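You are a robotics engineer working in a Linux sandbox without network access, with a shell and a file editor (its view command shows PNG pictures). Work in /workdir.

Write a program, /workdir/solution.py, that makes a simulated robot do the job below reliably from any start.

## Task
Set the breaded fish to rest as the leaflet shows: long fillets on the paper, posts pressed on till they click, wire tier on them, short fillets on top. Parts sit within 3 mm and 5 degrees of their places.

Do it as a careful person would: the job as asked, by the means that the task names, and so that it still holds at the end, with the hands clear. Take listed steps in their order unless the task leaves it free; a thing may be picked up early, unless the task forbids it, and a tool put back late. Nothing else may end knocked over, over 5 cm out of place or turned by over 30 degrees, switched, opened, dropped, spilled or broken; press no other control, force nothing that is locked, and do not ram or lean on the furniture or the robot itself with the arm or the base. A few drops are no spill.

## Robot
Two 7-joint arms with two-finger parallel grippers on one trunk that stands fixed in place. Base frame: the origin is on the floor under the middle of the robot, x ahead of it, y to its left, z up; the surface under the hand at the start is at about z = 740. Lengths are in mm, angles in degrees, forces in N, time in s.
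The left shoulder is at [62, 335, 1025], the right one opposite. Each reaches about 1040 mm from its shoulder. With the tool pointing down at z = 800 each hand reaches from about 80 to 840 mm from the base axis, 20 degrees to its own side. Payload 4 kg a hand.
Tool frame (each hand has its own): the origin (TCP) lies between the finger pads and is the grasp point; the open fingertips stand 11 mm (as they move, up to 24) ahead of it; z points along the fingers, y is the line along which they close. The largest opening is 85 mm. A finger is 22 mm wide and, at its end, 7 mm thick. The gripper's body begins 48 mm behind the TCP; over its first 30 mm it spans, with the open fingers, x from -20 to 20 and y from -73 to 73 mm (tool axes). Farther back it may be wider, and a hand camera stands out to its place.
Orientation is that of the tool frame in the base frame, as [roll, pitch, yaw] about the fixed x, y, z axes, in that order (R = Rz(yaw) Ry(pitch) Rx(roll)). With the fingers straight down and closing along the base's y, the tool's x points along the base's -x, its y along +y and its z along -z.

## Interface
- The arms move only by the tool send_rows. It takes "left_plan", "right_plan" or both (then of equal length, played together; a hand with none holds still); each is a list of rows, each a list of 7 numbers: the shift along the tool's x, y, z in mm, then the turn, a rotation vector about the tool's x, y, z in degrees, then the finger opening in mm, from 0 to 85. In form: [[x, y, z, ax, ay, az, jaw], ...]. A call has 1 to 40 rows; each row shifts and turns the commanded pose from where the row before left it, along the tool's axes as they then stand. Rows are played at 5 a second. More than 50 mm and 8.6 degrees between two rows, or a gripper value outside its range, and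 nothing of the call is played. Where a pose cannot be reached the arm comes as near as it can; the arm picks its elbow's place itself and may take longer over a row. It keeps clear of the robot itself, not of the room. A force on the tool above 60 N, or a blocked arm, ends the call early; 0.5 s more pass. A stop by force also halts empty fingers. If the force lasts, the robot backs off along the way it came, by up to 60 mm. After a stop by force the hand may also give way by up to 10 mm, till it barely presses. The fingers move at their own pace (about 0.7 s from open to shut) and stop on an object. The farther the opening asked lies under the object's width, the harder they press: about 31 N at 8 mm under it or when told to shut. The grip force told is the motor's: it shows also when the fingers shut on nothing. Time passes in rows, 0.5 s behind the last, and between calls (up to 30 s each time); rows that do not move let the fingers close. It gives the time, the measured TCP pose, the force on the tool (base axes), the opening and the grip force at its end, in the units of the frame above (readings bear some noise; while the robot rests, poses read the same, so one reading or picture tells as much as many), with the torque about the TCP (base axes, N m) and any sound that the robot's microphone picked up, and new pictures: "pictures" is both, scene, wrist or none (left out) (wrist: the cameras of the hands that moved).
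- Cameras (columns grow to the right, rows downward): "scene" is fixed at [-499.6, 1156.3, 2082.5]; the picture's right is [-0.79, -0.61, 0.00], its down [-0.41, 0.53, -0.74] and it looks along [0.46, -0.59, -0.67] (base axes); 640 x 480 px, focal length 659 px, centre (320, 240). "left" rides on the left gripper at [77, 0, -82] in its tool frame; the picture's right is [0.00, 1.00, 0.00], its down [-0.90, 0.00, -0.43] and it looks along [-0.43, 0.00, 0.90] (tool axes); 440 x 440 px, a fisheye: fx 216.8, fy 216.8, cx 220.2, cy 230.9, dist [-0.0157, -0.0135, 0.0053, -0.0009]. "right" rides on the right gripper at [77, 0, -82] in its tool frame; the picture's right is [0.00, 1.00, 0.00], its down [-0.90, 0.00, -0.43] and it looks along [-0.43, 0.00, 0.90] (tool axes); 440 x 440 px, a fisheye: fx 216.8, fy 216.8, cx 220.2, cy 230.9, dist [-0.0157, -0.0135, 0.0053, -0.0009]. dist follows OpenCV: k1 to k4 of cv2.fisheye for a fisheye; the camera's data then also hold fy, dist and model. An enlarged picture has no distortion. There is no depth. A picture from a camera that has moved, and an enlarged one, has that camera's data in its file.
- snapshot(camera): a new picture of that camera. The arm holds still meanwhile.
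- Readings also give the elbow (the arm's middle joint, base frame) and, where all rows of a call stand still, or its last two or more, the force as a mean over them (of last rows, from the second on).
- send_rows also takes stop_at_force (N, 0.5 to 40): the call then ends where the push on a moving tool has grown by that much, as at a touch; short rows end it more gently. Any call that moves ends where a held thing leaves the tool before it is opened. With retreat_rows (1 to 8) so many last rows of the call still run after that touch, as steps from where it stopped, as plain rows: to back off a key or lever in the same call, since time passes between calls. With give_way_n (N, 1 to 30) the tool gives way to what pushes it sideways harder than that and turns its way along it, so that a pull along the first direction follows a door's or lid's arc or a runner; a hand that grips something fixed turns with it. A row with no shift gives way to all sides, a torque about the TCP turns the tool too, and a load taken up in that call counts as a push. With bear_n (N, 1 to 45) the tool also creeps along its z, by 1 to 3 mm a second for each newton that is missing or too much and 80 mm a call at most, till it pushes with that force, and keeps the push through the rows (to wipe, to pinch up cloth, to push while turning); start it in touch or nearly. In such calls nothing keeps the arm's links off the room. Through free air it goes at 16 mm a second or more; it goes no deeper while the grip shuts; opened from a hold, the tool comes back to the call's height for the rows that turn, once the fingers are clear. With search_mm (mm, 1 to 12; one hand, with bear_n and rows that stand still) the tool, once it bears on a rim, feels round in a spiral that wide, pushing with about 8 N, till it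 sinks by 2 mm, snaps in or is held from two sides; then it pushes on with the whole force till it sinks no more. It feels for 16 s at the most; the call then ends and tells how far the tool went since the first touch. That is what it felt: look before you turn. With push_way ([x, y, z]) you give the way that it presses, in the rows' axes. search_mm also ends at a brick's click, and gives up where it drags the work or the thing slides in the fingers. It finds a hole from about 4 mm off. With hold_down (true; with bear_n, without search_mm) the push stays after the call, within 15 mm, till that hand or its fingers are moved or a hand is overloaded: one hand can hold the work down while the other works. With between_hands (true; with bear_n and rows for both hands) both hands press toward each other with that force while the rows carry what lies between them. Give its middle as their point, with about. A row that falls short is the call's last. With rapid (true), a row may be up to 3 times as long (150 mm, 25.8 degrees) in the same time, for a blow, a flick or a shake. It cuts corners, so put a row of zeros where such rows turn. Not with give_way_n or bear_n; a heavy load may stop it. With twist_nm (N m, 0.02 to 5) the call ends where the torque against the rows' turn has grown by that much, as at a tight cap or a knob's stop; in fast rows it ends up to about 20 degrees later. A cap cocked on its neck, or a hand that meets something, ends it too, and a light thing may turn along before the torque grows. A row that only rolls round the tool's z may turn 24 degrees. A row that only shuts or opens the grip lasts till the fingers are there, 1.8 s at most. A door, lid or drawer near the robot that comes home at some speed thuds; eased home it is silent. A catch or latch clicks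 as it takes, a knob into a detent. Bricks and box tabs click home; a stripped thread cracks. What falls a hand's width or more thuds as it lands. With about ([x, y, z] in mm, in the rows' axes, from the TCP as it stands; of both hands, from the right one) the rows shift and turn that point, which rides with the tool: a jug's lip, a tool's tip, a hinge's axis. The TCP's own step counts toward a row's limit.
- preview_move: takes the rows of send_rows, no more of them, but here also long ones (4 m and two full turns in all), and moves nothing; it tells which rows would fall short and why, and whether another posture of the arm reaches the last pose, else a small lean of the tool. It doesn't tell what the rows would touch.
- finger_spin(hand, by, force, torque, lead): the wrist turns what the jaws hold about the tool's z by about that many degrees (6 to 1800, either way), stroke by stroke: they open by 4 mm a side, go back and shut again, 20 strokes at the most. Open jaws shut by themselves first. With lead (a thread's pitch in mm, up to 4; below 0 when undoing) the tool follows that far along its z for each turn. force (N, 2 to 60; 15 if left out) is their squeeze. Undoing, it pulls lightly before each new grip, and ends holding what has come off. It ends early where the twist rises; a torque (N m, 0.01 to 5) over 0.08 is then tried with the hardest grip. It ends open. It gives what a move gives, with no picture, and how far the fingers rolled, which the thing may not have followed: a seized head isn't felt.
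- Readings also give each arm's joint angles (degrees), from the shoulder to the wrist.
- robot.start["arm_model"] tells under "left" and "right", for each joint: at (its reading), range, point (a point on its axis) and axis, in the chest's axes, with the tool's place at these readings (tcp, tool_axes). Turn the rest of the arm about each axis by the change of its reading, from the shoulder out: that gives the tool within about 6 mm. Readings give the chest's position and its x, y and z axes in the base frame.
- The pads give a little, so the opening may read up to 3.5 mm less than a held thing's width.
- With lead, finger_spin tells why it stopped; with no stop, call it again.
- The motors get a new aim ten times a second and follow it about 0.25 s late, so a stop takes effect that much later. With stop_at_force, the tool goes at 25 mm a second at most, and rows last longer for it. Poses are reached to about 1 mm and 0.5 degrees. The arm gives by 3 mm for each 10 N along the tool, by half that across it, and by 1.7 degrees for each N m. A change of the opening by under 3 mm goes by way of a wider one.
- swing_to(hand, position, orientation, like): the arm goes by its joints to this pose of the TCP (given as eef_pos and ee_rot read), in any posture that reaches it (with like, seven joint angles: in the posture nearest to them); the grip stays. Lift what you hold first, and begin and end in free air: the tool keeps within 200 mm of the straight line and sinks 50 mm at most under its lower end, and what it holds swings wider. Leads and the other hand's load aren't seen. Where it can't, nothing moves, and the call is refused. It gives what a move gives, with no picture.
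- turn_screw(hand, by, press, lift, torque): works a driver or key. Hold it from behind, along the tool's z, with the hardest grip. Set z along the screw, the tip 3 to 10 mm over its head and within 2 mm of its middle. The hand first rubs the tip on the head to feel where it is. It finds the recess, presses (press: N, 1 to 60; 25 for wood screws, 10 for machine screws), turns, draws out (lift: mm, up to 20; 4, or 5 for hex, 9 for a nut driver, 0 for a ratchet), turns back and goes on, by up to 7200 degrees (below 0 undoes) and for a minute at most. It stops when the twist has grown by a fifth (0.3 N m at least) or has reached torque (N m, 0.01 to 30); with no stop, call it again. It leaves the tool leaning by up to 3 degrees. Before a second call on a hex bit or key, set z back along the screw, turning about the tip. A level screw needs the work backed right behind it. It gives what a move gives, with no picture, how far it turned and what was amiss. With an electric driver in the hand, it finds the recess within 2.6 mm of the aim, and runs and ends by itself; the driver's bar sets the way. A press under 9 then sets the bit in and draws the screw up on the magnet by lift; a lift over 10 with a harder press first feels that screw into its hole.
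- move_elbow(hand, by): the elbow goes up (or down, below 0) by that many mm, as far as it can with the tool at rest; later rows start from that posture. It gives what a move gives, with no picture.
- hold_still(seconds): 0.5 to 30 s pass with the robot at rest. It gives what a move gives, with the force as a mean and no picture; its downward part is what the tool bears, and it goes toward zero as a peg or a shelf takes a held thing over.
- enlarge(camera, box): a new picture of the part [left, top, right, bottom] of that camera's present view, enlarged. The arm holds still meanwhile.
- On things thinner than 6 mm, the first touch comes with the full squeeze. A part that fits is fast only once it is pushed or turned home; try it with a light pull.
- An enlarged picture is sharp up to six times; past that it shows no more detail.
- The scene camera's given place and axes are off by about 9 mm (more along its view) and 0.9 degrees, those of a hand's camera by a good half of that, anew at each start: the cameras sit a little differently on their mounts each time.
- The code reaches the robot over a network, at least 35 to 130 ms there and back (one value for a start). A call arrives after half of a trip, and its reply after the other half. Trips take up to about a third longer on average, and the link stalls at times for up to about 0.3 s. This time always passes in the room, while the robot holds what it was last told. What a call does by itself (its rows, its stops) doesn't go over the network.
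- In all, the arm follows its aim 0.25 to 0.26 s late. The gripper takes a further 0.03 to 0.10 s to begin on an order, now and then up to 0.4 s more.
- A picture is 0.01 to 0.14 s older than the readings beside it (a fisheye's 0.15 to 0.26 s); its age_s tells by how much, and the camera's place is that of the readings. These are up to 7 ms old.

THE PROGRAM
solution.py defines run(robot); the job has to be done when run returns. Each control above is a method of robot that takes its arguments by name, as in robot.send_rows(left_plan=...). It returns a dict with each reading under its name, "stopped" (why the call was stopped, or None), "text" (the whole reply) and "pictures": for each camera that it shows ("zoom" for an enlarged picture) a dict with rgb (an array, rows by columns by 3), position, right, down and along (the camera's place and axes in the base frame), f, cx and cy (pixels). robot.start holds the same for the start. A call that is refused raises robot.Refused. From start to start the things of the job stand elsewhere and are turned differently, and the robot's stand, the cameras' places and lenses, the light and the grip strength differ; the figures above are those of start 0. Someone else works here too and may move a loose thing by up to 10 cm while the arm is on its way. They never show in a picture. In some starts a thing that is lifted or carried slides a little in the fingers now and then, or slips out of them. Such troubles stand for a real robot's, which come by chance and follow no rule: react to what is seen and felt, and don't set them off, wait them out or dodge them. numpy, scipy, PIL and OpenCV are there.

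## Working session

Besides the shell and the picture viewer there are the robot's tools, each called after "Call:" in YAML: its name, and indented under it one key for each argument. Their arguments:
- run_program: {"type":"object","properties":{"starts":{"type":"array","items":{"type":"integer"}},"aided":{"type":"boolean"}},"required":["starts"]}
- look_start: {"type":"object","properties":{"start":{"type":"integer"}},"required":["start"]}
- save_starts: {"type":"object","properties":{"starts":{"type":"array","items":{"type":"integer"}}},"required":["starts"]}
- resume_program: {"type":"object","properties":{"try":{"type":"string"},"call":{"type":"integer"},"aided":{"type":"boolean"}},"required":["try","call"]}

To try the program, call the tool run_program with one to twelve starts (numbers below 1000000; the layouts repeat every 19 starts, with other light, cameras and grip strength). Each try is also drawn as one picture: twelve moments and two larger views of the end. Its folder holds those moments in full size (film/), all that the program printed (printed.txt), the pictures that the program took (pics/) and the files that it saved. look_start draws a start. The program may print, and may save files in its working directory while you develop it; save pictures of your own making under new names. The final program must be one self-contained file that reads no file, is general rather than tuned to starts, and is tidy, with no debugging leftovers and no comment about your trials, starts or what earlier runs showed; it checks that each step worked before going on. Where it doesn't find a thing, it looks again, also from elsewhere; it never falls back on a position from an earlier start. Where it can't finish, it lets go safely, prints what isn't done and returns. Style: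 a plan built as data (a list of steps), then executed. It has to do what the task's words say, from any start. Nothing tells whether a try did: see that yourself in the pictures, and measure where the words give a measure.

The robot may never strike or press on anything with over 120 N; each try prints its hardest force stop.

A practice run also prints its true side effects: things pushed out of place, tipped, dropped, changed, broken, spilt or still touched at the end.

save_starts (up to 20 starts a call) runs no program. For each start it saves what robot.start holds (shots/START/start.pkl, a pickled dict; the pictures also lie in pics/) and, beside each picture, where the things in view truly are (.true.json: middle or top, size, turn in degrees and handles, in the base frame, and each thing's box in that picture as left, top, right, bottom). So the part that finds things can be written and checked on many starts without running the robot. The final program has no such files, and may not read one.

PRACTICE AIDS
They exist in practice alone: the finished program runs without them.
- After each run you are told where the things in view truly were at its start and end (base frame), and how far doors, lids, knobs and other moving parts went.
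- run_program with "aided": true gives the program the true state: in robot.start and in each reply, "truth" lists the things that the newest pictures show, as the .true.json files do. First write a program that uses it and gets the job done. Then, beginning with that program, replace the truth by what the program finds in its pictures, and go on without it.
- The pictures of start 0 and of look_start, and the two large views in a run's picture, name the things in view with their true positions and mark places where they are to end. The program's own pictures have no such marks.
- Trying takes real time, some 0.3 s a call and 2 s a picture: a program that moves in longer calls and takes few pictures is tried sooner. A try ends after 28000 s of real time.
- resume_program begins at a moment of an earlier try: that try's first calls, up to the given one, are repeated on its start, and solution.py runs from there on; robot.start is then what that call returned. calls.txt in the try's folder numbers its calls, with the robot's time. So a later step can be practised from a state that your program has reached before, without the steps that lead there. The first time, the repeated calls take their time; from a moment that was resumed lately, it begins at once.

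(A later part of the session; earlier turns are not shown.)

```bash
cd /workdir/dev && cat f_scene.py g_plan.py
```

```text
# ---------------------------------------------------------------- what stands on the table

WHOLE_TABLE = (190.0, -680.0), (920.0, 820.0)
WALL = 380.0  # the room is free for this far to the right of the tray's middle
LYING = turn(y=90.0) @ shift(z=-27.5)


def nearest(views, pose, most=3):
    """The views that show a place best."""
    views = [view for view in views if view.sees(apply(pose, block(12, 12, 10))).mean() > 0.7] or list(views)
    views.sort(key=lambda view: apart(view.camera, pose))
    return [view for view in views[:most] if apart(view.camera, pose) < apart(views[0].camera, pose) + 170.0]


def stray(kind, a, b):
    """How far any point of a thing lies from itself at two poses."""
    return np.linalg.norm(apply(a, kind.cloud) - apply(b, kind.cloud), axis=1).max()


def around(pose, distance):
    return pose[:2, 3] - distance, pose[:2, 3] + distance


class Relief:
    """How high the things stand, mm by mm, each taken as wider than it is by a spare margin."""

    LOW, SIZE = np.array([100.0, -800.0]), np.array([1000, 1700])

    def __init__(self, things, wall, spare):
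        self.heights = np.full(self.SIZE[::-1], TABLE, np.float32)
        self.heights[:max(int(wall - self.LOW[1]), 1)] = np.inf
        slabs = [apply(thing.pose, skin(box + np.outer([-spare, spare], [1, 1, 0]), np.inf))
                 for thing in things for box in thing.kind.boxes]
        for slab in sorted(slabs, key=lambda corners: corners[:, 2].max()):
            ring = cv2.convexHull(np.rint(16 * (slab[:, :2] - self.LOW)).astype(np.int32))
            cv2.fillConvexPoly(self.heights, ring, float(slab[:, 2].max()), shift=4)

    def hits(self, points):
        """How many of the points lie in or under something."""
        columns, rows = np.clip(np.rint(points[:, :2] - self.LOW).astype(int), 0, self.SIZE - 1).T
        return np.count_nonzero(points[:, 2] < self.heights[rows, columns])

    def admits(self, tool, jaw):
        """Whether the hand can come straight down to this pose."""
        cloud = hand_cloud(round(jaw))
        points = apply(tool, cloud)
        return not self.hits(points) and points[cloud[:, 2] < -40.0, 2].min() > TABLE + 14.0


class Scene:
    """The things that have been found, and the ways to find them."""

    def __init__(self):
        self.things = []

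    def all(self, *kinds):
        return [thing for thing in self.things if thing.kind in kinds]

    def one(self, kind, place=None):
        return next((thing for thing in self.all(kind) if place in (None, thing.place)), None)

    @property
    def missing(self):
        return [kind for kind, count in ((LONG, 4), (POST, 4), (TIER, 1), (SHORT, 4)) if len(self.all(kind)) < count]

    @property
    def screens(self):
        return self.all(TRAY, PAN)

    @property
    def ceiling(self):
        """The height above which a hand or its load passes over everything but the leaflet."""
        return max([TABLE + 80.0] + [t.cloud[:, 2].max() for t in self.things if t.kind is not LEAFLET]) + 22.0

    def spot(self, kind, number):
        """The pose of a place in the frame of the pan."""
        if kind is POST:
            return shift(*STUDS[number], SEAT)
        if kind is TIER:
            return shift(z=TIER_SEAT)
        return shift(SLOTS[number], 0.0, PAPER if kind is LONG else TIER_SEAT + WIRES)

    def support(self, x, y):
        """The height at which a fillet rests there."""
        tier, pan, tray = self.one(TIER, 0), self.one(PAN), self.one(TRAY)
        floors = ((tier, 150, 93, TIER_SEAT + WIRES), (pan, 160, 104, PAPER), (tray, 157, 170, LINER))
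        return TABLE + next((z for thing, a, b, z in floors if thing and thing.covers([x, y, 0.0], a, b)), 0.0)

    def relief(self, without=None, spare=1.0):
        wall = self.one(TRAY).pose[1, 3] - WALL if self.one(TRAY) else -585.0
        return Relief([thing for thing in self.things if thing is not without], wall, spare)

    # -- finding

    def find_large(self, kind, views, area=WHOLE_TABLE):
        """Look for the pan, the tray, the tier or the leaflet, and note where it is."""
        parts, height, yaws, most = kind.parts, kind.parts[0].points[:, 2].mean(), range(-224, -44, 2), 4
        if kind is LEAFLET:
            parts, height, yaws, most = [Part(block(210, 15, 0.0), COLD)], 5.0, range(-130, -49, 3), 25
        foot = TABLE + (8.0 if kind is TIER else 0.0)
        fits = []
        for x, y, yaw in scan(parts, views, [foot + height], yaws, *area, most, screens=self.all(TRAY) * (kind is LEAFLET)):
            pose = flat(x, y, foot, yaw) @ shift(y=-15.0 * (kind is LEAFLET))
            fits.append(self.refit(Thing(kind, pose), nearest(views, pose, 4), reach=14.0))
        pose, quality = max(fits, key=lambda found: found[1])
        if quality < kind.sure:
            return None
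        if not self.one(kind):
            self.things.append(Thing(kind, pose))
        self.one(kind).pose = pose
        return self.one(kind)

    def refit(self, thing, views, reach=7.0):
        """The pose near the known one that fits these views best, and its quality."""
        kind, free = thing.kind, LEVEL
        parts, screens = kind.parts, [other for other in self.screens if other.kind is not kind]
        if kind is PAN:
            screens = [thing]
        elif kind is TIER:
            free = (0, 1, 2, 4, 5) if len(views) > 1 else LEVEL
        elif kind is POST and tilt_of(thing.pose) > 20.0:
            parts, free, screens = parts + [PIN], (0, 1, 2, 3, 4), self.all(TRAY)
        elif kind is POST:
            free = (0, 1, 2) if len(views) > 1 else (0, 1)
        return fit(parts, thing.pose, views, free, reach, screens)

    def either_way(self, fillet, views):
        """Like refit, but the fillet may also lie the other way round."""
        turned = Thing(fillet.kind, fillet.pose @ turn(z=180.0))
        return max(self.refit(fillet, views), self.refit(turned, views), key=lambda found: found[1])

    def fillets_in(self, views, area, most):
        """What looks like a fillet in the area, with its quality."""
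        found = []
        for kind, level in itertools.product((LONG, SHORT), [10.0] + [TIER_SEAT] * bool(self.one(TIER, 0))):
            for x, y, yaw in scan(kind.parts, views, [TABLE + level + 8.0], range(0, 360, 8), *area, most, 2.5):
                pose = flat(x, y, self.support(x, y), yaw)
                if abs(pose[2, 3] - TABLE - level) < 25.0:
                    pose, quality = self.either_way(Thing(kind, pose), nearest(views, pose))
                    found.append((Thing(kind, pose), quality + 0.04 * (kind is LONG)))
        return found

    def posts_in(self, views, area):
        """What looks like a standing or a fallen post in the area, with its quality."""
        def known(points):
            rims = [(PAN, (167, 111), (122, 90)), (TRAY, (166, 178), (141, 154))]
            hidden = [t.covers(points, *out) & ~t.covers(points, *inner) for k, out, inner in rims for t in self.all(k)]
            return np.any(hidden + [self.on_leaflet(points)], 0)

        found = []
        for x, y in dark_spots(views, *area, known)[:12]:
            near = nearest(views, shift(x, y, TABLE + 20.0), 4)
            fits = [self.refit(Thing(POST, shift(x, y, self.support(x, y) + 3.0)), near, 9.0)]
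            if fits[0][1] < POST.sure:
                fallen = (flat(x, y, self.support(x, y) + 13.0, yaw) @ turn(y=-8.0) @ LYING for yaw in range(0, 360, 30))
                fits += [(pose, quality - 0.08) for pose, quality in (self.refit(Thing(POST, p), near, 12.0) for p in fallen)]
            pose, quality = max(fits, key=lambda each: each[1])
            found.append((Thing(POST, pose), quality))
        return found

    def on_leaflet(self, points):
        leaflet = self.one(LEAFLET)
        if not leaflet:
            return np.zeros(np.shape(points)[:-1], bool)
        return Thing(LEAFLET, leaflet.pose @ shift(y=200.0)).covers(points, 235, 208)

    def admit(self, found, leniency=0.0):
        """Note those of the things found that are new, the surest first."""
        for thing, quality in sorted(found, key=lambda each: -each[1]):
            new = not any(thing.overlaps(other) for other in self.all(LONG, SHORT, POST))
            wanted = len(self.all(thing.kind)) < 4 and not self.on_leaflet(thing.pose[:3, 3])
            if new and wanted and quality > thing.kind.sure - leniency:
                self.things.append(thing)

    def take_stock(self, views, leniency):
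        """Find anew everything that is not on the stand."""
        self.things = [thing for thing in self.things if thing.place is not None or thing.kind in (PAN, TRAY, LEAFLET)]
        for kind in (TRAY, LEAFLET) if self.one(TIER, 0) else (TRAY, LEAFLET, TIER):
            self.find_large(kind, views)
        self.admit(self.fillets_in(views, WHOLE_TABLE, 16), leniency)
        if POST in self.missing:
            self.admit(self.posts_in(views, WHOLE_TABLE), leniency)

    def follow(self, thing, views):
        """Bring a thing's pose up to date; where it has moved, look round its place. False if it is gone."""
        fillet = thing.kind in (LONG, SHORT)
        pose, quality = (self.either_way if fillet else self.refit)(thing, views)
        if quality < thing.kind.sure + 0.05:
            if thing.kind in (PAN, TIER):
                return quality > thing.kind.sure or bool(self.find_large(thing.kind, views, around(pose, 330.0)))
            area = around(thing.pose, 190.0)
            others = [other for other in self.all(LONG, SHORT, POST) if other is not thing]
            for other, score in self.fillets_in(views, area, 10) if fillet else self.posts_in(views, area):
                if other.kind is thing.kind and score > quality and not any(map(other.overlaps, others)):
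                    pose, quality = other.pose, score
        if quality > thing.kind.sure - 0.05:
            thing.pose = pose
        return quality > thing.kind.sure - 0.05


# ---------------------------------------------------------------- choosing how to grip

@dataclass
class Move:
    """One way to take a thing to a spot on the pan."""
    arm: Arm
    grip: np.ndarray  # the tool's pose in the thing's frame
    jaw: float        # the opening with which the fingers come down
    spot: np.ndarray  # where it goes, in the frame of the pan
    cost: float
    final: bool = True


LET_GO = {LONG: 46.0, SHORT: 46.0, POST: 40.0, TIER: 34.0}
TURNS = [turn(z=yaw) for yaw in range(0, 360, 15)]


@cache
def fillet_grips(kind):
    """The grips across a fillet: cost, the tool's pose and the opening, the best first."""
    options = []
    for yaw, lean, along, jaw in itertools.product((90, -90), (0, 14, -14, 26, -26), (0, 1, -1, 2, -2), (58, 52, 47)):
        tool, tip = pointing(yaw, lean), fingertip(kind.width)
        height = 2.3 - apply(tool, block(11, 0, tip))[:, 2].min()
        middle = along * kind.boxes[-1, 1, 1] / 6.0 - 2.0
        grip = shift(0.0, middle - (tip - 7.0) * tool[1, 2], height) @ tool
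        options.append((abs(lean) / 6 + 1.2 * along ** 2 + (58 - jaw) / 5, grip, float(jaw)))
    return sorted(options, key=lambda option: option[0])


class Planner:
    """Works out how one thing can be moved among the others as they stand."""

    def __init__(self, scene, arms, thing):
        self.scene, self.arms, self.thing = scene, arms, thing
        self.pan, self.ceiling = scene.one(PAN).pose, scene.ceiling
        self.tight, self.wide = scene.relief(thing, 0.8), scene.relief(thing, 4.0)

    def hover(self, pose, grip):
        """The tool's pose when the thing has been lifted over everything."""
        return raised(pose @ grip, max(self.ceiling - pose[2, 3], 55.0))

    def usable(self, arm, pose, grip, jaw, relief=None):
        """Whether the hand can come straight down to this grip on the thing at this pose."""
        tool = pose @ grip
        return (all(apart(tool, other.park) > 300.0 for other in self.arms if other is not arm)
                and (relief or self.tight).admits(tool, jaw) and arm.room(tool, self.hover(pose, grip)) > 0.0)

    def crowding(self, pose):
        return self.wide.hits(apply(raised(pose, 1.0), self.thing.kind.cloud))

    def best(self, place):
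        """The next move of the thing toward a place, or None."""
        goal = self.scene.spot(self.thing.kind, place)
        return {POST: self.post_move, TIER: self.tier_move}.get(self.thing.kind, self.fillet_route)(goal)

    def fillet_move(self, pose, spot):
        target, let_go = self.pan @ spot, LET_GO[self.thing.kind]
        for cost, grip, jaw in fillet_grips(self.thing.kind):
            if self.tight.admits(pose @ grip, jaw) and self.tight.admits(target @ grip, let_go):
                arms = [arm for arm in self.arms
                        if self.usable(arm, pose, grip, jaw) and self.usable(arm, target, grip, let_go)]
                if arms:
                    return Move(arms[0], grip, jaw, spot, cost + (not self.wide.admits(pose @ grip, jaw)))
        return None

    def fillet_route(self, goal):
        """Straight to the goal, or else to a free place from which the fillet can be passed on."""
        move = self.fillet_move(self.thing.pose, goal)
        for number, yaw in itertools.product((3, 2, 1, 0), (0.0, 180.0)):
            stop = self.scene.spot(self.thing.kind, number) @ turn(z=yaw)
            if not move and not self.crowding(self.pan @ stop) and self.fillet_move(self.pan @ stop, goal):
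                move = self.fillet_move(self.thing.pose, stop)
                move = move and replace(move, cost=move.cost + 20.0, final=False)
        return move

    def aside(self):
        """A move to a free place in the tray, or None."""
        tray = inverse(self.pan) @ self.scene.one(TRAY).pose
        for x, y, yaw in itertools.product((-80, -15, 50, 100), (80, 0, -80), (0, 180)):
            spot = tray @ flat(x, y, LINER, yaw)
            move = None if self.crowding(self.pan @ spot) else self.fillet_move(self.thing.pose, spot)
            if move and self.wide.admits(self.pan @ spot @ move.grip, 60.0):
                return replace(move, final=False)
        return None

    def drag(self):
        """How to slide a hemmed-in fillet to where the fingers fit round it, or None."""
        pose, grips = self.thing.pose, [grip for _, grip, _ in fillet_grips(self.thing.kind)[:2]]
        now, on_table = self.crowding(pose), pose[2, 3] < TABLE + 3.0
        for distance in (25.0, 45.0, 70.0, 100.0, 140.0):
            options = []
            for rotation in TURNS:
                step = distance * (turn(z=yaw_of(pose)) @ rotation)[:3, 1]
                end = shift(*step) @ pose
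                if any(self.wide.admits(end @ grip, 60.0) for grip in grips) and not (on_table and step[0] < -8.0):
                    way = [self.crowding(shift(*(share * step)) @ pose) for share in np.arange(1, 9) / 8]
                    if max(way) <= 1.2 * now:
                        options.append((sum(way), end))
            options.sort(key=lambda option: option[0])
            for lean, (_, end), arm, yaw in itertools.product((0, 20, -20), options, self.arms, (90, -90, 0, 180)):
                grip = shift(0.0, -4.0, 20.0) @ pointing(yaw, lean) @ shift(z=-fingertip(0.0))
                if self.usable(arm, pose, grip, 0.0) and self.usable(arm, end, grip, 0.0):
                    return Move(arm, grip, 0.0, inverse(self.pan) @ end, 40.0 + distance, False)
        return None

    def post_move(self, stud):
        """A post may be turned about its own axis; a fallen one is gripped askew and so stood up."""
        pose = self.thing.pose
        if tilt_of(pose) < 20.0:
            turns, leans = TURNS, (0.0, 12.0, 22.0, -12.0, 32.0)
        else:
            skyward = np.degrees(np.arctan2(pose[2, 1], pose[2, 0]))
            turns, leans = (turn(z=skyward), turn(z=skyward + 180.0)), (35.0, 45.0, -25.0, 55.0, -35.0, 65.0)
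        ways = (37.0, 48.0, self.wide), (37.0, 34.0, self.tight), (32.0, 40.0, self.tight)
        for lean, (height, jaw, relief), arm in itertools.product(leans, ways, self.arms):
            tool = pointing(0.0, lean)
            hold = shift(*(height * UP - 11.0 * tool[:3, 2])) @ tool
            grips = [rotation @ hold for rotation in turns]
            grips = [grip for grip in grips if (pose @ grip)[2, 2] < -0.3 and self.usable(arm, pose, grip, jaw, relief)]
            ends = [stud @ rotation @ hold for rotation in TURNS * bool(grips)
                    if self.usable(arm, self.pan @ stud @ rotation, hold, LET_GO[POST], self.wide)]
            if ends:
                first = np.array([arm.posture(pose @ grip) for grip in grips])[:, None]
                last = np.array([arm.posture(self.pan @ end) for end in ends])[None]
                effort = (np.abs(first[..., 1] - arm.joints[6]) + np.abs(last[..., 1] - first[..., 1])) / 20.0
                effort -= np.minimum(first[..., 0], 15.0) + np.minimum(last[..., 0], 15.0)
                grip, end = np.unravel_index(effort.argmin(), effort.shape)
                cost = abs(lean) / 6 + apart(pose, self.pan @ stud) / 100 - tilt_of(pose)
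                return Move(arm, grips[grip], jaw, ends[end] @ inverse(grips[grip]), cost)
        return None

    def tier_move(self, seat):
        """The tier is held by either handle and may go on either way round."""
        pose, options = self.thing.pose, []
        for arm, x, yaw, lean, way in itertools.product(self.arms, (-140, 140), (90, -90), (0, 15, -15, 28, -28), (0, 180)):
            tool, spot = pointing(yaw, lean), seat @ turn(z=way)
            grip = shift(*(np.array([x, 0.0, 36.0]) - 11.0 * tool[:3, 2])) @ tool
            if all(self.usable(arm, at, grip, 40.0, self.wide) for at in (pose, self.pan @ spot)):
                start, end = (raised(self.hover(at, grip), 25.0) for at in (pose, self.pan @ spot))
                swing = abs(arm.sweep(start, end, arm.posture(start)[1]))
                room = arm.room(*arm.way(start, end, inverse(grip)))
                far_side = max(-arm.outward * (end[1, 3] - self.pan[1, 3]), 0.0)
                options.append(Move(arm, grip, 40.0, spot, swing / 20 + abs(lean) / 3 - min(room, 10.0) + far_side / 10))
        return min(options, key=lambda move: move.cost, default=None)
```

```bash
cd /workdir/dev && cat h_job.py devtail.py mk.sh ed.py an.py show.py
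```

```text
# ---------------------------------------------------------------- doing the job

# Where the hands look from: x, y, z and lean. The later rounds are for what the earlier ones missed.
ROUNDS = (
    [(340, -465, 1000, 0), (580, -465, 1000, 15), (580, -220, 1000, 15), (340, -220, 1000, 0),
     (340, 560, 1000, 0), (580, 560, 1000, 15), (580, 300, 1000, 15), (580, 40, 1000, 15), (340, 40, 1000, 0),
     (340, 300, 1000, 0)],
    [(x, y, 910, 15) for y in (-440, -290, -140, 10, 160, 310, 460) for x in (330, 500, 660)],
)
PAN_LOOKS = ((180, 25, 210), (270, 0, 300), (90, 20, 210), (40, -15, 330), (140, 0, 230),
             (220, 10, 260), (110, 5, 300), (180, 0, 320))
NEAR = 50.0  # the height of the last look before the fingers go down


class Lost(Trouble):
    """A thing is not where it should be; the table has to be looked over again."""


@dataclass
class Held:
    arm: Arm
    thing: Thing      # its pose is where it was taken from
    load: np.ndarray  # its pose in the tool frame


class Job:
    """The steps of the job. Each returns whether its aim is now met, and may be called again."""

    def __init__(self, robot):
        readings = dict(robot.start)
        self.arms = [Arm(robot, side, readings) for side in ("right", "left")]
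        self.scene, self.views, self.held = Scene(), [], None

    # -- moving

    def travel(self, arm, goal):
        """Take the hand, and what it holds, over all things and round the leaflet to a pose."""
        held = self.held if self.held and self.held.arm is arm else None
        cloud, load = hand_cloud(round(max(arm.jaw, arm.width))), held and held.load
        if held:
            cloud = np.concatenate([cloud, apply(load, held.thing.kind.cloud)])
        pace = 30.0 if held else 45.0
        if apart(arm.aim, goal) < 15.0 and mismatch(arm.aim, goal)[1] < 12.0:
            return arm.move(goal, pace=pace, load=load)
        relief, ceiling = self.scene.relief(spare=5.0), self.scene.ceiling
        ends = [raised(pose, max(ceiling - apply(pose, cloud)[:, 2].min(), 0.0)) for pose in (arm.aim, goal)]
        routes = []
        for share in (0.0, 0.25, 0.5, 0.8):
            vias = [shift(*(share * ([440.0, 150.0 * arm.outward] - end[:2, 3])), 30.0 * share) @ end for end in ends]
            route = [ends[0], *vias, ends[1]] if share else ends
            way = [pose for start, end in zip(route, route[1:]) for pose in arm.way(start, end, load)[1:-1]]
            if not any(relief.hits(apply(pose, cloud)) for pose in way):
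                routes.append((min(arm.room(*way), 0.0) - share, route))
                if routes[-1][0] >= -share:
                    break
        if not routes:
            raise Trouble(f"no free way for the {arm.side} hand")
        stops = [arm.aim, *max(routes, key=lambda route: route[0])[1], goal]
        arm.move(*(b for a, b in zip(stops, stops[1:]) if sum(mismatch(a, b)) > 0.01 or b is goal), pace=pace, load=load)

    def go(self, arm, goal):
        """Travel once the other arm, if it is idle, is out of the way."""
        for other in self.arms:
            idle = other is not arm and not (self.held and self.held.arm is other)
            if idle and apart(other.aim, other.park) > 20.0:
                self.travel(other, other.park)
        self.travel(arm, goal)

    def free(self, arm, poses):
        """Those of the poses at which the hand can stand in free air."""
        relief, ceiling = self.scene.relief(spare=12.0), self.scene.ceiling
        others = [other.aim if self.held else other.park for other in self.arms if other is not arm]
        return [pose for pose in poses if pose[2, 3] > ceiling + 15.0 and arm.room(pose) > 2.0
                and relief.admits(pose, OPEN) and apart(pose, others[0]) > 280.0]

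    def look(self, arm, pose):
        arm.jaw = OPEN
        self.go(arm, pose)
        return arm.snapshot()

    # -- looking

    def look_round(self, stations):
        views = []
        for x, y, z, lean in stations:
            arm = self.arms[y > 0]
            views += [self.look(arm, pose) for pose in self.free(arm, [shift(x, y, z) @ pointing(180.0, lean)])]
        return views

    def get_ready(self):
        for arm in self.arms:
            arm.jaw = OPEN
            arm.straighten()
            self.travel(arm, arm.park)
        return True

    def find_fixtures(self):
        """Find the pan, the tray and the leaflet."""
        self.views = self.look_round(ROUNDS[0])
        for kind in (PAN, TRAY, LEAFLET):
            if not self.scene.find_large(kind, self.views):
                raise Trouble(f"the {kind.name} was not found")
        return True

    def calibrate_camera(self, number):
        arm, pan = self.arms[number], self.scene.one(PAN)
        poses = self.free(arm, [arm.looking(apply(pan.pose, PAPER * UP), *look) for look in PAN_LOOKS])[:5]
        views = [self.look(arm, pose) for pose in sorted(poses, key=lambda pose: arm.posture(pose)[1])]
        earlier = [view for view in self.views if view.arm is arm and apart(view.camera, pan.pose) < 350.0]
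        if not calibrate(arm, earlier + views, pan):
            self.views = []
            self.scene.find_large(PAN, views[-2:], around(pan.pose, 330.0))
            raise Trouble("the views of the pan do not agree")
        return True

    def find_parts(self):
        """Find every part that is not yet on the stand, looking again from nearer for what is missing."""
        scene, views, self.views = self.scene, self.views, []
        for number, stations in enumerate(ROUNDS):
            views = views if views and not number else views + self.look_round(stations)
            scene.take_stock(views, 0.05 * number)
            if not scene.missing:
                return True
        raise Lost("not found: " + ", ".join(kind.name for kind in scene.missing))

    def watch(self, thing, views):
        if not self.scene.follow(thing, views):
            self.scene.things.remove(thing)
            raise Lost(f"a {thing.kind.name} is not where it was")

    def check_pan(self, arm, view):
        """See that the pan stands where it stood; if not, measure it anew."""
        pan = self.scene.one(PAN)
        pose, quality = self.scene.refit(pan, [view], 4.0)
        if quality > PAN.sure and stray(PAN, pose, pan.pose) < 2.0:
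            return
        poses = self.free(arm, [arm.looking(apply(pan.pose, PAPER * UP), *look) for look in PAN_LOOKS[::-1]])[:2]
        before, views = pan.pose, []
        for pose in poses:
            self.go(arm, pose)
            views.append(arm.snapshot())
        if views and self.scene.follow(pan, views):
            for thing in self.scene.things:
                if thing.place is not None and stray(PAN, before, pan.pose) > 2.0:
                    thing.pose = pan.pose @ inverse(before) @ thing.pose

    # -- taking and setting down

    def choose(self, kind, place):
        """The part for a place and its next move."""
        scene = self.scene
        things = [thing for thing in scene.all(kind) if thing.place == place]
        things = things or [thing for thing in scene.all(kind) if thing.place is None]
        if not things:
            raise Lost(f"no {kind.name} is in sight")
        planners = [Planner(scene, self.arms, thing) for thing in things]
        options = [(planner.best(place), planner.thing) for planner in planners]
        if kind in FILLETS and not any(move for move, _ in options):
            options = [(planner.drag(), planner.thing) for planner in planners]
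        options = [option for option in options if option[0]]
        if not options:
            raise Lost(f"the hands cannot get at a {kind.name}")
        return min(options, key=lambda option: option[0].cost)

    def approach(self, thing, move):
        """Bring the hand over its grip, looking on the way. False if the move no longer suits what is seen."""
        scene, arm, planned = self.scene, move.arm, thing.pose
        arm.jaw = move.jaw
        for height in (max(scene.ceiling - planned[2, 3], NEAR) + 20.0, NEAR):
            self.go(arm, raised(thing.pose @ move.grip, height))
            self.watch(thing, [arm.snapshot()])
            distance, angle = mismatch(planned, thing.pose)
            if distance > 8.0 or angle > 10.0 or not scene.relief(thing, 0.0).admits(thing.pose @ move.grip, move.jaw):
                return False
        above = raised(thing.pose @ move.grip, NEAR)
        arm.settle(above)
        return True

    def take(self, thing, move):
        """Grip the thing and lift it. False if the move has to be planned anew."""
        arm, kind = move.arm, thing.kind
        if not self.approach(thing, move):
            return False
        tool = thing.pose @ move.grip
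        if arm.lower(arm.pose[2, 3] - tool[2, 3], 5.0) and arm.pose[2, 3] > tool[2, 3] + 4.0:
            raise Lost(f"the fingers met something on their way to a {kind.name}")
        arm.grip(max(kind.width - 16.0, 0.0))
        if abs(arm.width - kind.width) > 6.0:
            raise Lost(f"the fingers did not close on a {kind.name}")
        self.scene.things.remove(thing)
        self.held = Held(arm, thing, inverse(arm.pose) @ thing.pose)
        arm.move(raised(arm.aim, 25.0), pace=10.0)
        return True

    def see_load(self, views):
        """Measure how the thing lies in the fingers."""
        arm, kind = self.held.arm, self.held.thing.kind
        if arm.width < kind.width - 7.0:
            raise Lost(f"a {kind.name} slipped out of the fingers")
        pose, quality = self.scene.refit(Thing(kind, arm.pose @ self.held.load), views, 8.0)
        if quality > kind.sure:
            self.held.load = inverse(arm.pose) @ pose

    def bring(self, move, heights):
        """Carry the thing over its spot and come down through these heights, measuring at each."""
        arm, pan = move.arm, self.scene.one(PAN)
        for height in heights:
            self.go(arm, raised(pan.pose @ move.spot, height) @ inverse(self.held.load))
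            view = arm.snapshot()
            self.see_load([view])
            if height == heights[0]:
                self.check_pan(arm, view)
        goal = raised(pan.pose @ move.spot, heights[-1]) @ inverse(self.held.load)
        self.go(arm, goal)
        arm.settle(goal)

    def let_go(self, place):
        """Open the fingers, lift the hand and note where the thing was left."""
        arm, thing = self.held.arm, self.held.thing
        thing.pose, thing.place, self.held = arm.pose @ self.held.load, place, None
        self.scene.things.append(thing)
        arm.grip(LET_GO[thing.kind])
        arm.move(raised(arm.aim, NEAR), pace=15.0)
        return thing

    def height_over(self, move):
        return max(self.scene.ceiling - TABLE - move.spot[2, 3], NEAR)

    # -- fillets

    def drag(self, fillet, move):
        """Slide a fillet along with a fingertip on its back."""
        arm, step = move.arm, (self.scene.one(PAN).pose @ move.spot - fillet.pose)[:3, 3]
        if self.approach(fillet, move):
            if not arm.lower(NEAR + 8.0, 3.0):
                raise Lost("the fingers did not find the fillet")
            start, count = arm.pose, int(np.linalg.norm(step) / 4.0) + 1
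            arm.bear(4.0, [step * max(i, 0) / count for i in range(-2, count + 1)])
            fillet.pose = shift(*(arm.pose - start)[:2, 3]) @ fillet.pose
            arm.move(raised(arm.aim, 2 * NEAR), pace=20.0)
            arm.grip(OPEN)
            self.watch(fillet, [arm.snapshot()])

    def move_fillet(self, fillet, move, place):
        arm = move.arm
        if not self.take(fillet, move):
            return
        self.bring(move, (self.height_over(move), 14.0))
        if not arm.lower(20.0, 3.0):
            raise Lost("the fillet did not come to rest where it should")
        self.let_go(place if move.final else None)
        fillet.pose = flat(*fillet.pose[:2, 3], TABLE + move.spot[2, 3], yaw_of(fillet.pose))
        arm.jaw = OPEN
        arm.move(raised(arm.aim, 25.0))
        self.watch(fillet, [arm.snapshot()])

    def sits(self, thing):
        """Whether a part is where it belongs, with something to spare."""
        if not thing:
            return False
        distance, angle = mismatch(thing.pose, self.scene.one(PAN).pose @ self.scene.spot(thing.kind, thing.place))
        return distance < 1.8 and angle < 3.0

    def lay_fillet(self, kind, place):
        if not self.sits(self.scene.one(kind, place)):
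            move, fillet = self.choose(kind, place)
            if move.jaw:
                self.move_fillet(fillet, move, place)
            else:
                self.drag(fillet, move)
        return self.sits(self.scene.one(kind, place))

    def make_room(self):
        """Take short fillets that the stand would hem in over to the tray."""
        scene, built = self.scene, Scene()
        stand = [(POST, number) for number in range(len(STUDS))] + [(TIER, 0)]
        built.things = [Thing(kind, scene.one(PAN).pose @ scene.spot(kind, place), place) for kind, place in stand]
        built.things += scene.all(PAN, TRAY, LEAFLET, SHORT)
        for fillet in scene.all(SHORT):
            if scene.one(PAN).covers(fillet.pose[:3, 3], 250, 190) and not Planner(built, self.arms, fillet).best(3):
                move = Planner(scene, self.arms, fillet).aside()
                if move and not scene.one(TRAY).covers(fillet.pose[:3, 3], 157, 170):
                    self.move_fillet(fillet, move, None)
                    return False
        return True

    # -- posts

    def press_post(self, place):
        move, post = self.choose(POST, place)
        arm = move.arm
        if not self.take(post, move):
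            return False
        self.bring(move, (self.height_over(move), 24.0))
        arm.lower(28.0, 4.0)
        told = arm.bear(18.0, np.zeros((5, 3)), search_mm=4.0)
        if "snap" not in told:
            raise Trouble("a post did not click")
        self.let_go(place)
        post.pose = self.scene.one(PAN).pose @ move.spot
        arm.move(raised(arm.aim, 25.0))
        self.watch(post, [arm.snapshot()])
        return apart(post.pose, self.scene.one(PAN).pose @ move.spot) < 3.0

    # -- the tier

    def side_views(self, arm, point, count=2):
        """Views of a point from directions that differ as much as may be."""
        looks = itertools.product(range(0, 360, 30), (-15, 10, 35, 55), (200, 280))
        poses = self.free(arm, [arm.looking(point, *look) for look in looks])
        if len(poses) < count:
            raise Trouble("there is no place to look from")
        sights = np.array([(pose @ arm.eye)[:3, 2] for pose in poses])
        pair = np.unravel_index(np.abs(sights @ sights.T - 0.45).argmin(), (len(poses),) * 2)
        return [self.look(arm, poses[index]) for index in pair]

    def seat_tier(self):
        move, tier = self.choose(TIER, 0)
        arm, pan = move.arm, self.scene.one(PAN)
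        other = next(each for each in self.arms if each is not arm)
        if not self.take(tier, move):
            return False
        handle, far = (np.array([side * np.sign(move.grip[0, 3]) * 140.0, 0.0, 36.0]) for side in (1, -1))
        self.held.load = self.held.load @ shift(*handle) @ turn(y=3.0 * np.sign(far[0])) @ shift(*-handle)
        for height in (self.height_over(move), 32.0):
            self.go(arm, raised(pan.pose @ move.spot, height) @ inverse(self.held.load))
            views = self.side_views(other, apply(arm.pose @ self.held.load, far))
            self.see_load(views + [arm.snapshot()])
        goal = raised(pan.pose @ move.spot, 24.0) @ inverse(self.held.load)
        self.go(arm, goal)
        arm.settle(goal)
        arm.lower(30.0, 6.0)
        self.let_go(0)
        seat = pan.pose @ move.spot
        tier.pose = seat
        views = [view for each, end in ((other, far), (arm, handle)) for view in self.side_views(each, apply(seat, end))]
        self.watch(tier, views)
        distance, angle = mismatch(tier.pose, seat)
        return distance < 3.5 and angle < 1.5

    # -- ending and recovering

    def hands_clear(self):
        for arm in self.arms:
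            self.travel(arm, arm.park)
        return True

    def recover(self):
        """Put back what is held, open the fingers and lift the hands."""
        held = self.held
        if held and held.arm.width > held.thing.kind.width - 7.0:
            origin = held.thing.pose
            with suppress(Trouble, held.arm.robot.Refused):
                held.arm.move(raised(held.arm.aim, 25.0), pace=15.0)
                self.go(held.arm, raised(origin, 25.0) @ inverse(held.load))
            held.arm.lower(held.arm.pose[2, 3] - TABLE - 15.0, 4.0)
            self.let_go(None)
        self.held = None
        for arm in self.arms:
            if arm.pose[2, 3] < self.scene.ceiling + 25.0:
                arm.grip(max(arm.jaw, arm.width + 8.0))
                arm.move(raised(arm.aim, self.scene.ceiling + 30.0 - arm.pose[2, 3]), pace=20.0)


@dataclass
class Step:
    aim: str
    action: object
    arguments: tuple = ()
    tries: int = 8


PLAN = [
    Step("get the arms ready", Job.get_ready),
    Step("find the pan, the tray and the leaflet", Job.find_fixtures, tries=3),
    *(Step(f"calibrate camera {number + 1} on the pan", Job.calibrate_camera, (number,), 4) for number in range(2)),
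    Step("find the parts", Job.find_parts, tries=2),
    *(Step(f"lay long fillet {place + 1} on the paper", Job.lay_fillet, (LONG, place)) for place in range(4)),
    Step("make room round the pan", Job.make_room),
    *(Step(f"press post {place + 1} on till it clicks", Job.press_post, (place,)) for place in range(4)),
    Step("set the wire tier on the posts", Job.seat_tier),
    *(Step(f"lay short fillet {place + 1} on the tier", Job.lay_fillet, (SHORT, place)) for place in range(4)),
    Step("take the hands away", Job.hands_clear),
]


def carry_out(job, step, refused):
    """Try a step till its aim is met. Returns whether it is."""
    lost = False
    for _ in range(step.tries):
        try:
            if lost and step.action is not Job.find_parts:
                job.find_parts()
            lost = False
            if step.action(job, *step.arguments):
                return True
        except (Trouble, refused) as trouble:
            print(f"{step.aim}: {trouble}")
            lost = lost or isinstance(trouble, Lost)
            with suppress(Trouble, refused):
                job.recover()
    return False


def run(robot):
    job = Job(robot)
    for number, step in enumerate(PLAN):
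        if not carry_out(job, step, robot.Refused):
            with suppress(Trouble, robot.Refused):
                job.hands_clear()
            print("Not done:", "; ".join(step.aim for step in PLAN[number:-1]))
            return
    print("The fish is set to rest.")


# ======== development only
import pickle as _pickle, time as _time, traceback as _tb
class Recorder:
    def __init__(self, robot):
        self._r=robot; self.start=robot.start; self.Refused=robot.Refused; self.log=[('start',{},self._pack(robot.start),'')]; self.tag=''; self.notes=[]
    def _pack(self,r):
        r=dict(r)
        r['pictures']={c:{**p,'rgb':cv2.imencode('.png',np.ascontiguousarray(p['rgb']))[1].tobytes()} for c,p in (r.get('pictures') or {}).items()}
        return r
    def __getattr__(self,n):
        f=getattr(self._r,n)
        def g(**k):
            r=f(**k); self.log.append((n,k,self._pack(r),self.tag)); return r
        return g
    def save(self): _pickle.dump(self.log,open('log.pkl','wb')); _pickle.dump(self.notes,open('notes.pkl','wb'))
_run=run
def run(robot):
    robot=Recorder(robot)
    def simple(x):
        if isinstance(x,Thing): return ('Thing',x.kind.name,x.pose.copy(),x.place)
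        if isinstance(x,Move): return ('Move',x.arm.side,x.grip,x.jaw,x.spot,x.cost,x.final)
        if isinstance(x,Kind): return x.name
        if isinstance(x,Arm): return x.side
        if isinstance(x,View): return ('View',x.call)
        if isinstance(x,(list,tuple)): return [simple(y) for y in x]
        return x
    v0=View.__init__
    def v1(self,*a): v0(self,*a); self.call=len(robot.log)-1
    View.__init__=v1
    jobs=[]
    def spy(cls,name,state=False):
        f=getattr(cls,name)
        def g(self,*a,**k):
            if cls is Job and not jobs: jobs.append(self)
            before=simple(a); c0=len(robot.log)-1; out='raised'; t0=_time.process_time()
            if state: robot.tag=name
            try:
                r=f(self,*a,**k); out=simple(r); return r
            except Exception as e:
                out='raised '+repr(e); raise
            finally:
                j=jobs[0] if jobs else None
                robot.notes.append(dict(name=name,calls=(c0,len(robot.log)-1),args=before,out=out,cpu=_time.process_time()-t0,
                    things=simple(j.scene.things) if j else None,held=j and j.held and (j.held.arm.side,j.held.thing.kind.name,j.held.load.copy()),mounts=j and {a.side:a.eye.copy() for a in j.arms}))
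        setattr(cls,name,g); return f,g
    for st in PLAN:
        n=st.action.__name__
        if n!='g' and getattr(Job,n).__name__!='g': spy(Job,n,True)
        if n!='g': st.action=getattr(Job,n)
    for n in ('choose','take','see_load','let_go','check_pan','watch','drag','recover','approach'):
        if hasattr(Job,n): spy(Job,n)
    for n in ('refit','find_large','admit','take_stock'): spy(Scene,n) if n!='refit' else None
    c0=calibrate
    def c1(arm,views,pan):
        r=c0(arm,views,pan); robot.notes.append(dict(name='calibrate',calls=(len(robot.log)-1,)*2,args=[arm.side,len(views)],out=r,cpu=0,things=None,held=None,mounts=None)); return r
    globals()['calibrate']=c1
    try: _run(robot)
    except Exception: _tb.print_exc(file=__import__('sys').stdout)
    finally: robot.save(); print('calls',len(robot.log),'pics',sum(len(x[2]['pictures']) for x in robot.log),'t',robot.log[-1][2]['time'],'cpu',round(_time.process_time()))
#!/bin/bash
cd /workdir/dev; cat a_core.py b_arm.py c_view.py d_fit.py e_shapes.py f_scene.py g_plan.py h_job.py > ../solution.py
[ "$1" = final ] || cat devtail.py >> ../solution.py
python3 -c "import ast;ast.parse(open('/workdir/solution.py').read())"; wc -l ../solution.py
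def sub(f,a,b):
    s=open(f).read(); assert s.count(a)==1,(f,a,s.count(a)); open(f,'w').write(s.replace(a,b))
def cut(f,a,b,new):
    s=open(f).read(); i=s.index(a); j=s.index(b,i) if b else len(s); open(f,'w').write(s[:i]+new+s[j:])
import sys,time,re; sys.path.insert(0,'/workdir/dev')
from off import *
from truth import things
S=build('a_core','b_arm','c_view','d_fit','e_shapes','f_scene','g_plan','h_job'); globals().update({k:v for k,v in S.__dict__.items() if not k.startswith('_') and k!='run'})
np.set_printoptions(suppress=True,precision=2,linewidth=160)
KINDS={k.name:k for k in (LONG,SHORT,PAN,TRAY,POST,TIER,LEAFLET)}
WORD={LONG:'long',SHORT:'short',PAN:'pan',TRAY:'tray',POST:'post',TIER:'tier',LEAFLET:'leaflet'}
def load(pat):
    f=sorted(glob.glob(f'/workdir/runs/{pat}/log.pkl'))[-1]; g=Log(S,f.split('/')[-2]); g.notes=pickle.load(open(f.replace('log.pkl','notes.pkl'),'rb'))
    m=[n['mounts'] for n in g.notes if n['mounts']][-1]
    for s,a in g.arms.items(): a.eye=m[s]
    g.by={v.call:v for v in g.views}; return g
def loads(pat):
    for f in sorted(glob.glob(f'/workdir/runs/{pat}/log.pkl')): yield load(f.split('/')[-2])
def scene_of(note):
    sc=Scene(); sc.things=[Thing(KINDS[k],p,pl) for _,k,p,pl in note['things']]; return sc
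def draw(v,things,scale=2,gain=1.0,col=(255,0,255)):
    im=cv2.resize(np.clip(v.rgb*gain,0,255).astype('u1'),None,fx=scale,fy=scale,interpolation=cv2.INTER_CUBIC)
    for t in things:
        for p in t.kind.parts:
            P=apply(t.pose,p.silhouette(apply(inverse(t.pose),v.camera[:3,3]),72)); P=P[v.sees(P)]
            for q in v.project(P): cv2.circle(im,tuple(np.rint((q+.5)*scale-.5).astype(int).tolist()),1,col,-1)
    cv2.putText(im,str(v.call),(5,25),0,.8,(255,255,0),2); return im
from an import *
def truth_at(g,c,kind,pose):
    for i in range(c,max(c-3,-1),-1):
        T=[t for t in g.L[i][2].get('truth') or [] if WORD[kind] in t['name']]
        if T:
            mid=apply(pose,[0,0,{POST:36,TIER:21.5}.get(kind,10.5)]); t=min(T,key=lambda t:np.linalg.norm(mid-t['centre']))
            d=(mid-t['centre']); d=d if kind is POST else turn(z=-yaw_of(pose))[:3,:3]@d
            return f"err {d.round(1)} "+('' if kind is POST else f"{wrap(yaw_of(pose)-t['yaw']):.1f}")+(f" tilt {t['tilt']}/{tilt_of(pose):.0f}" if t['tilt'] or tilt_of(pose)>1 else '')
    return 'no truth'
def show(g,lo=0,hi=1e9,only=None):
    for n in sorted(g.notes,key=lambda n:n['calls'][1]):
        c=n['calls'][1]; nm=n['name']
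        if not lo<=c<=hi or nm in('admit','find_large','approach') or only and nm not in only: continue
        s=''
        if nm=='choose' and not isinstance(n['out'],str):
            m,t=n['out']; s=f"{t[1]} at {t[2][:3,3].round()} {m[1]} jaw {m[3]} lean {tilt_of(m[2]@turn(y=180)):.0f} cost {m[5]:.1f} {'' if m[6] else 'NOT FINAL'}"
        elif nm=='watch':
            a=n['args'][0]; k=KINDS[a[1]]; c2=[t for t in n['things'] if t[1]==a[1]]
            if isinstance(n['out'],str): s=n['out']
            else:
                t=min(c2,key=lambda t:apart(t[2],a[2])); s=f"{a[1]} moved {(inverse(a[2])@t[2])[:3,3].round(1)} {wrap(yaw_of(t[2])-yaw_of(a[2])):.1f} "+truth_at(g,c,k,t[2])
        elif nm=='see_load' and n['held']:
            side,k,load=n['held']; tool=[v for v in g.views if v.call<=c and v.arm.side==side][-1].tool; s=f"{k} load {load[:3,3].round(1)} "+truth_at(g,c,KINDS[k],tool@load)
        elif nm in('check_pan','calibrate_camera'):
            s=truth_at(g,c,PAN,scene_of(n).one(PAN).pose)+f" calls {n['calls']}"
        elif nm=='take_stock': s=str([(t[1][:2],*t[2][:2,3].round().astype(int).tolist()) for t in n['things']])
        else: s=f"{[a for a in n['args'] if isinstance(a,(str,int))]} -> {n['out'] if isinstance(n['out'],(str,bool,np.bool_,float)) else ''}"
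        print(c,f"t{g.L[c][2].get('time',0):.0f}" if 'time' in g.L[c][2] else '',nm,s)
def calls(g,lo,hi):
    for i in range(lo,hi+1):
        n,k,r,tag=g.L[i]
        if n=='snapshot': print(i,'snapshot',k['camera']); continue
        for s in ('left','right'):
            if s+'_plan' in k or k.get('hand')==s:
                extra=[l[:230] for l in r['text'].split('\n') if not re.match(r'(left|right)[_ ]|time|chest|truth',l)]
                print(i,n[:4],s[0],len(k.get(s+'_plan',[])),{a:b for a,b in k.items() if 'plan' not in a and a!='push_way'},r[s+'_eef_pos'],r[s+'_ee_rot'],'F',r[s+'_ft_force'],'w',r[s+'_grip_width'],*extra)
if __name__=='__main__':
    g=load(sys.argv[1]); a=[int(x) for x in sys.argv[3:]]
    (calls if sys.argv[2:3]==['calls'] else show)(g,*a)
```

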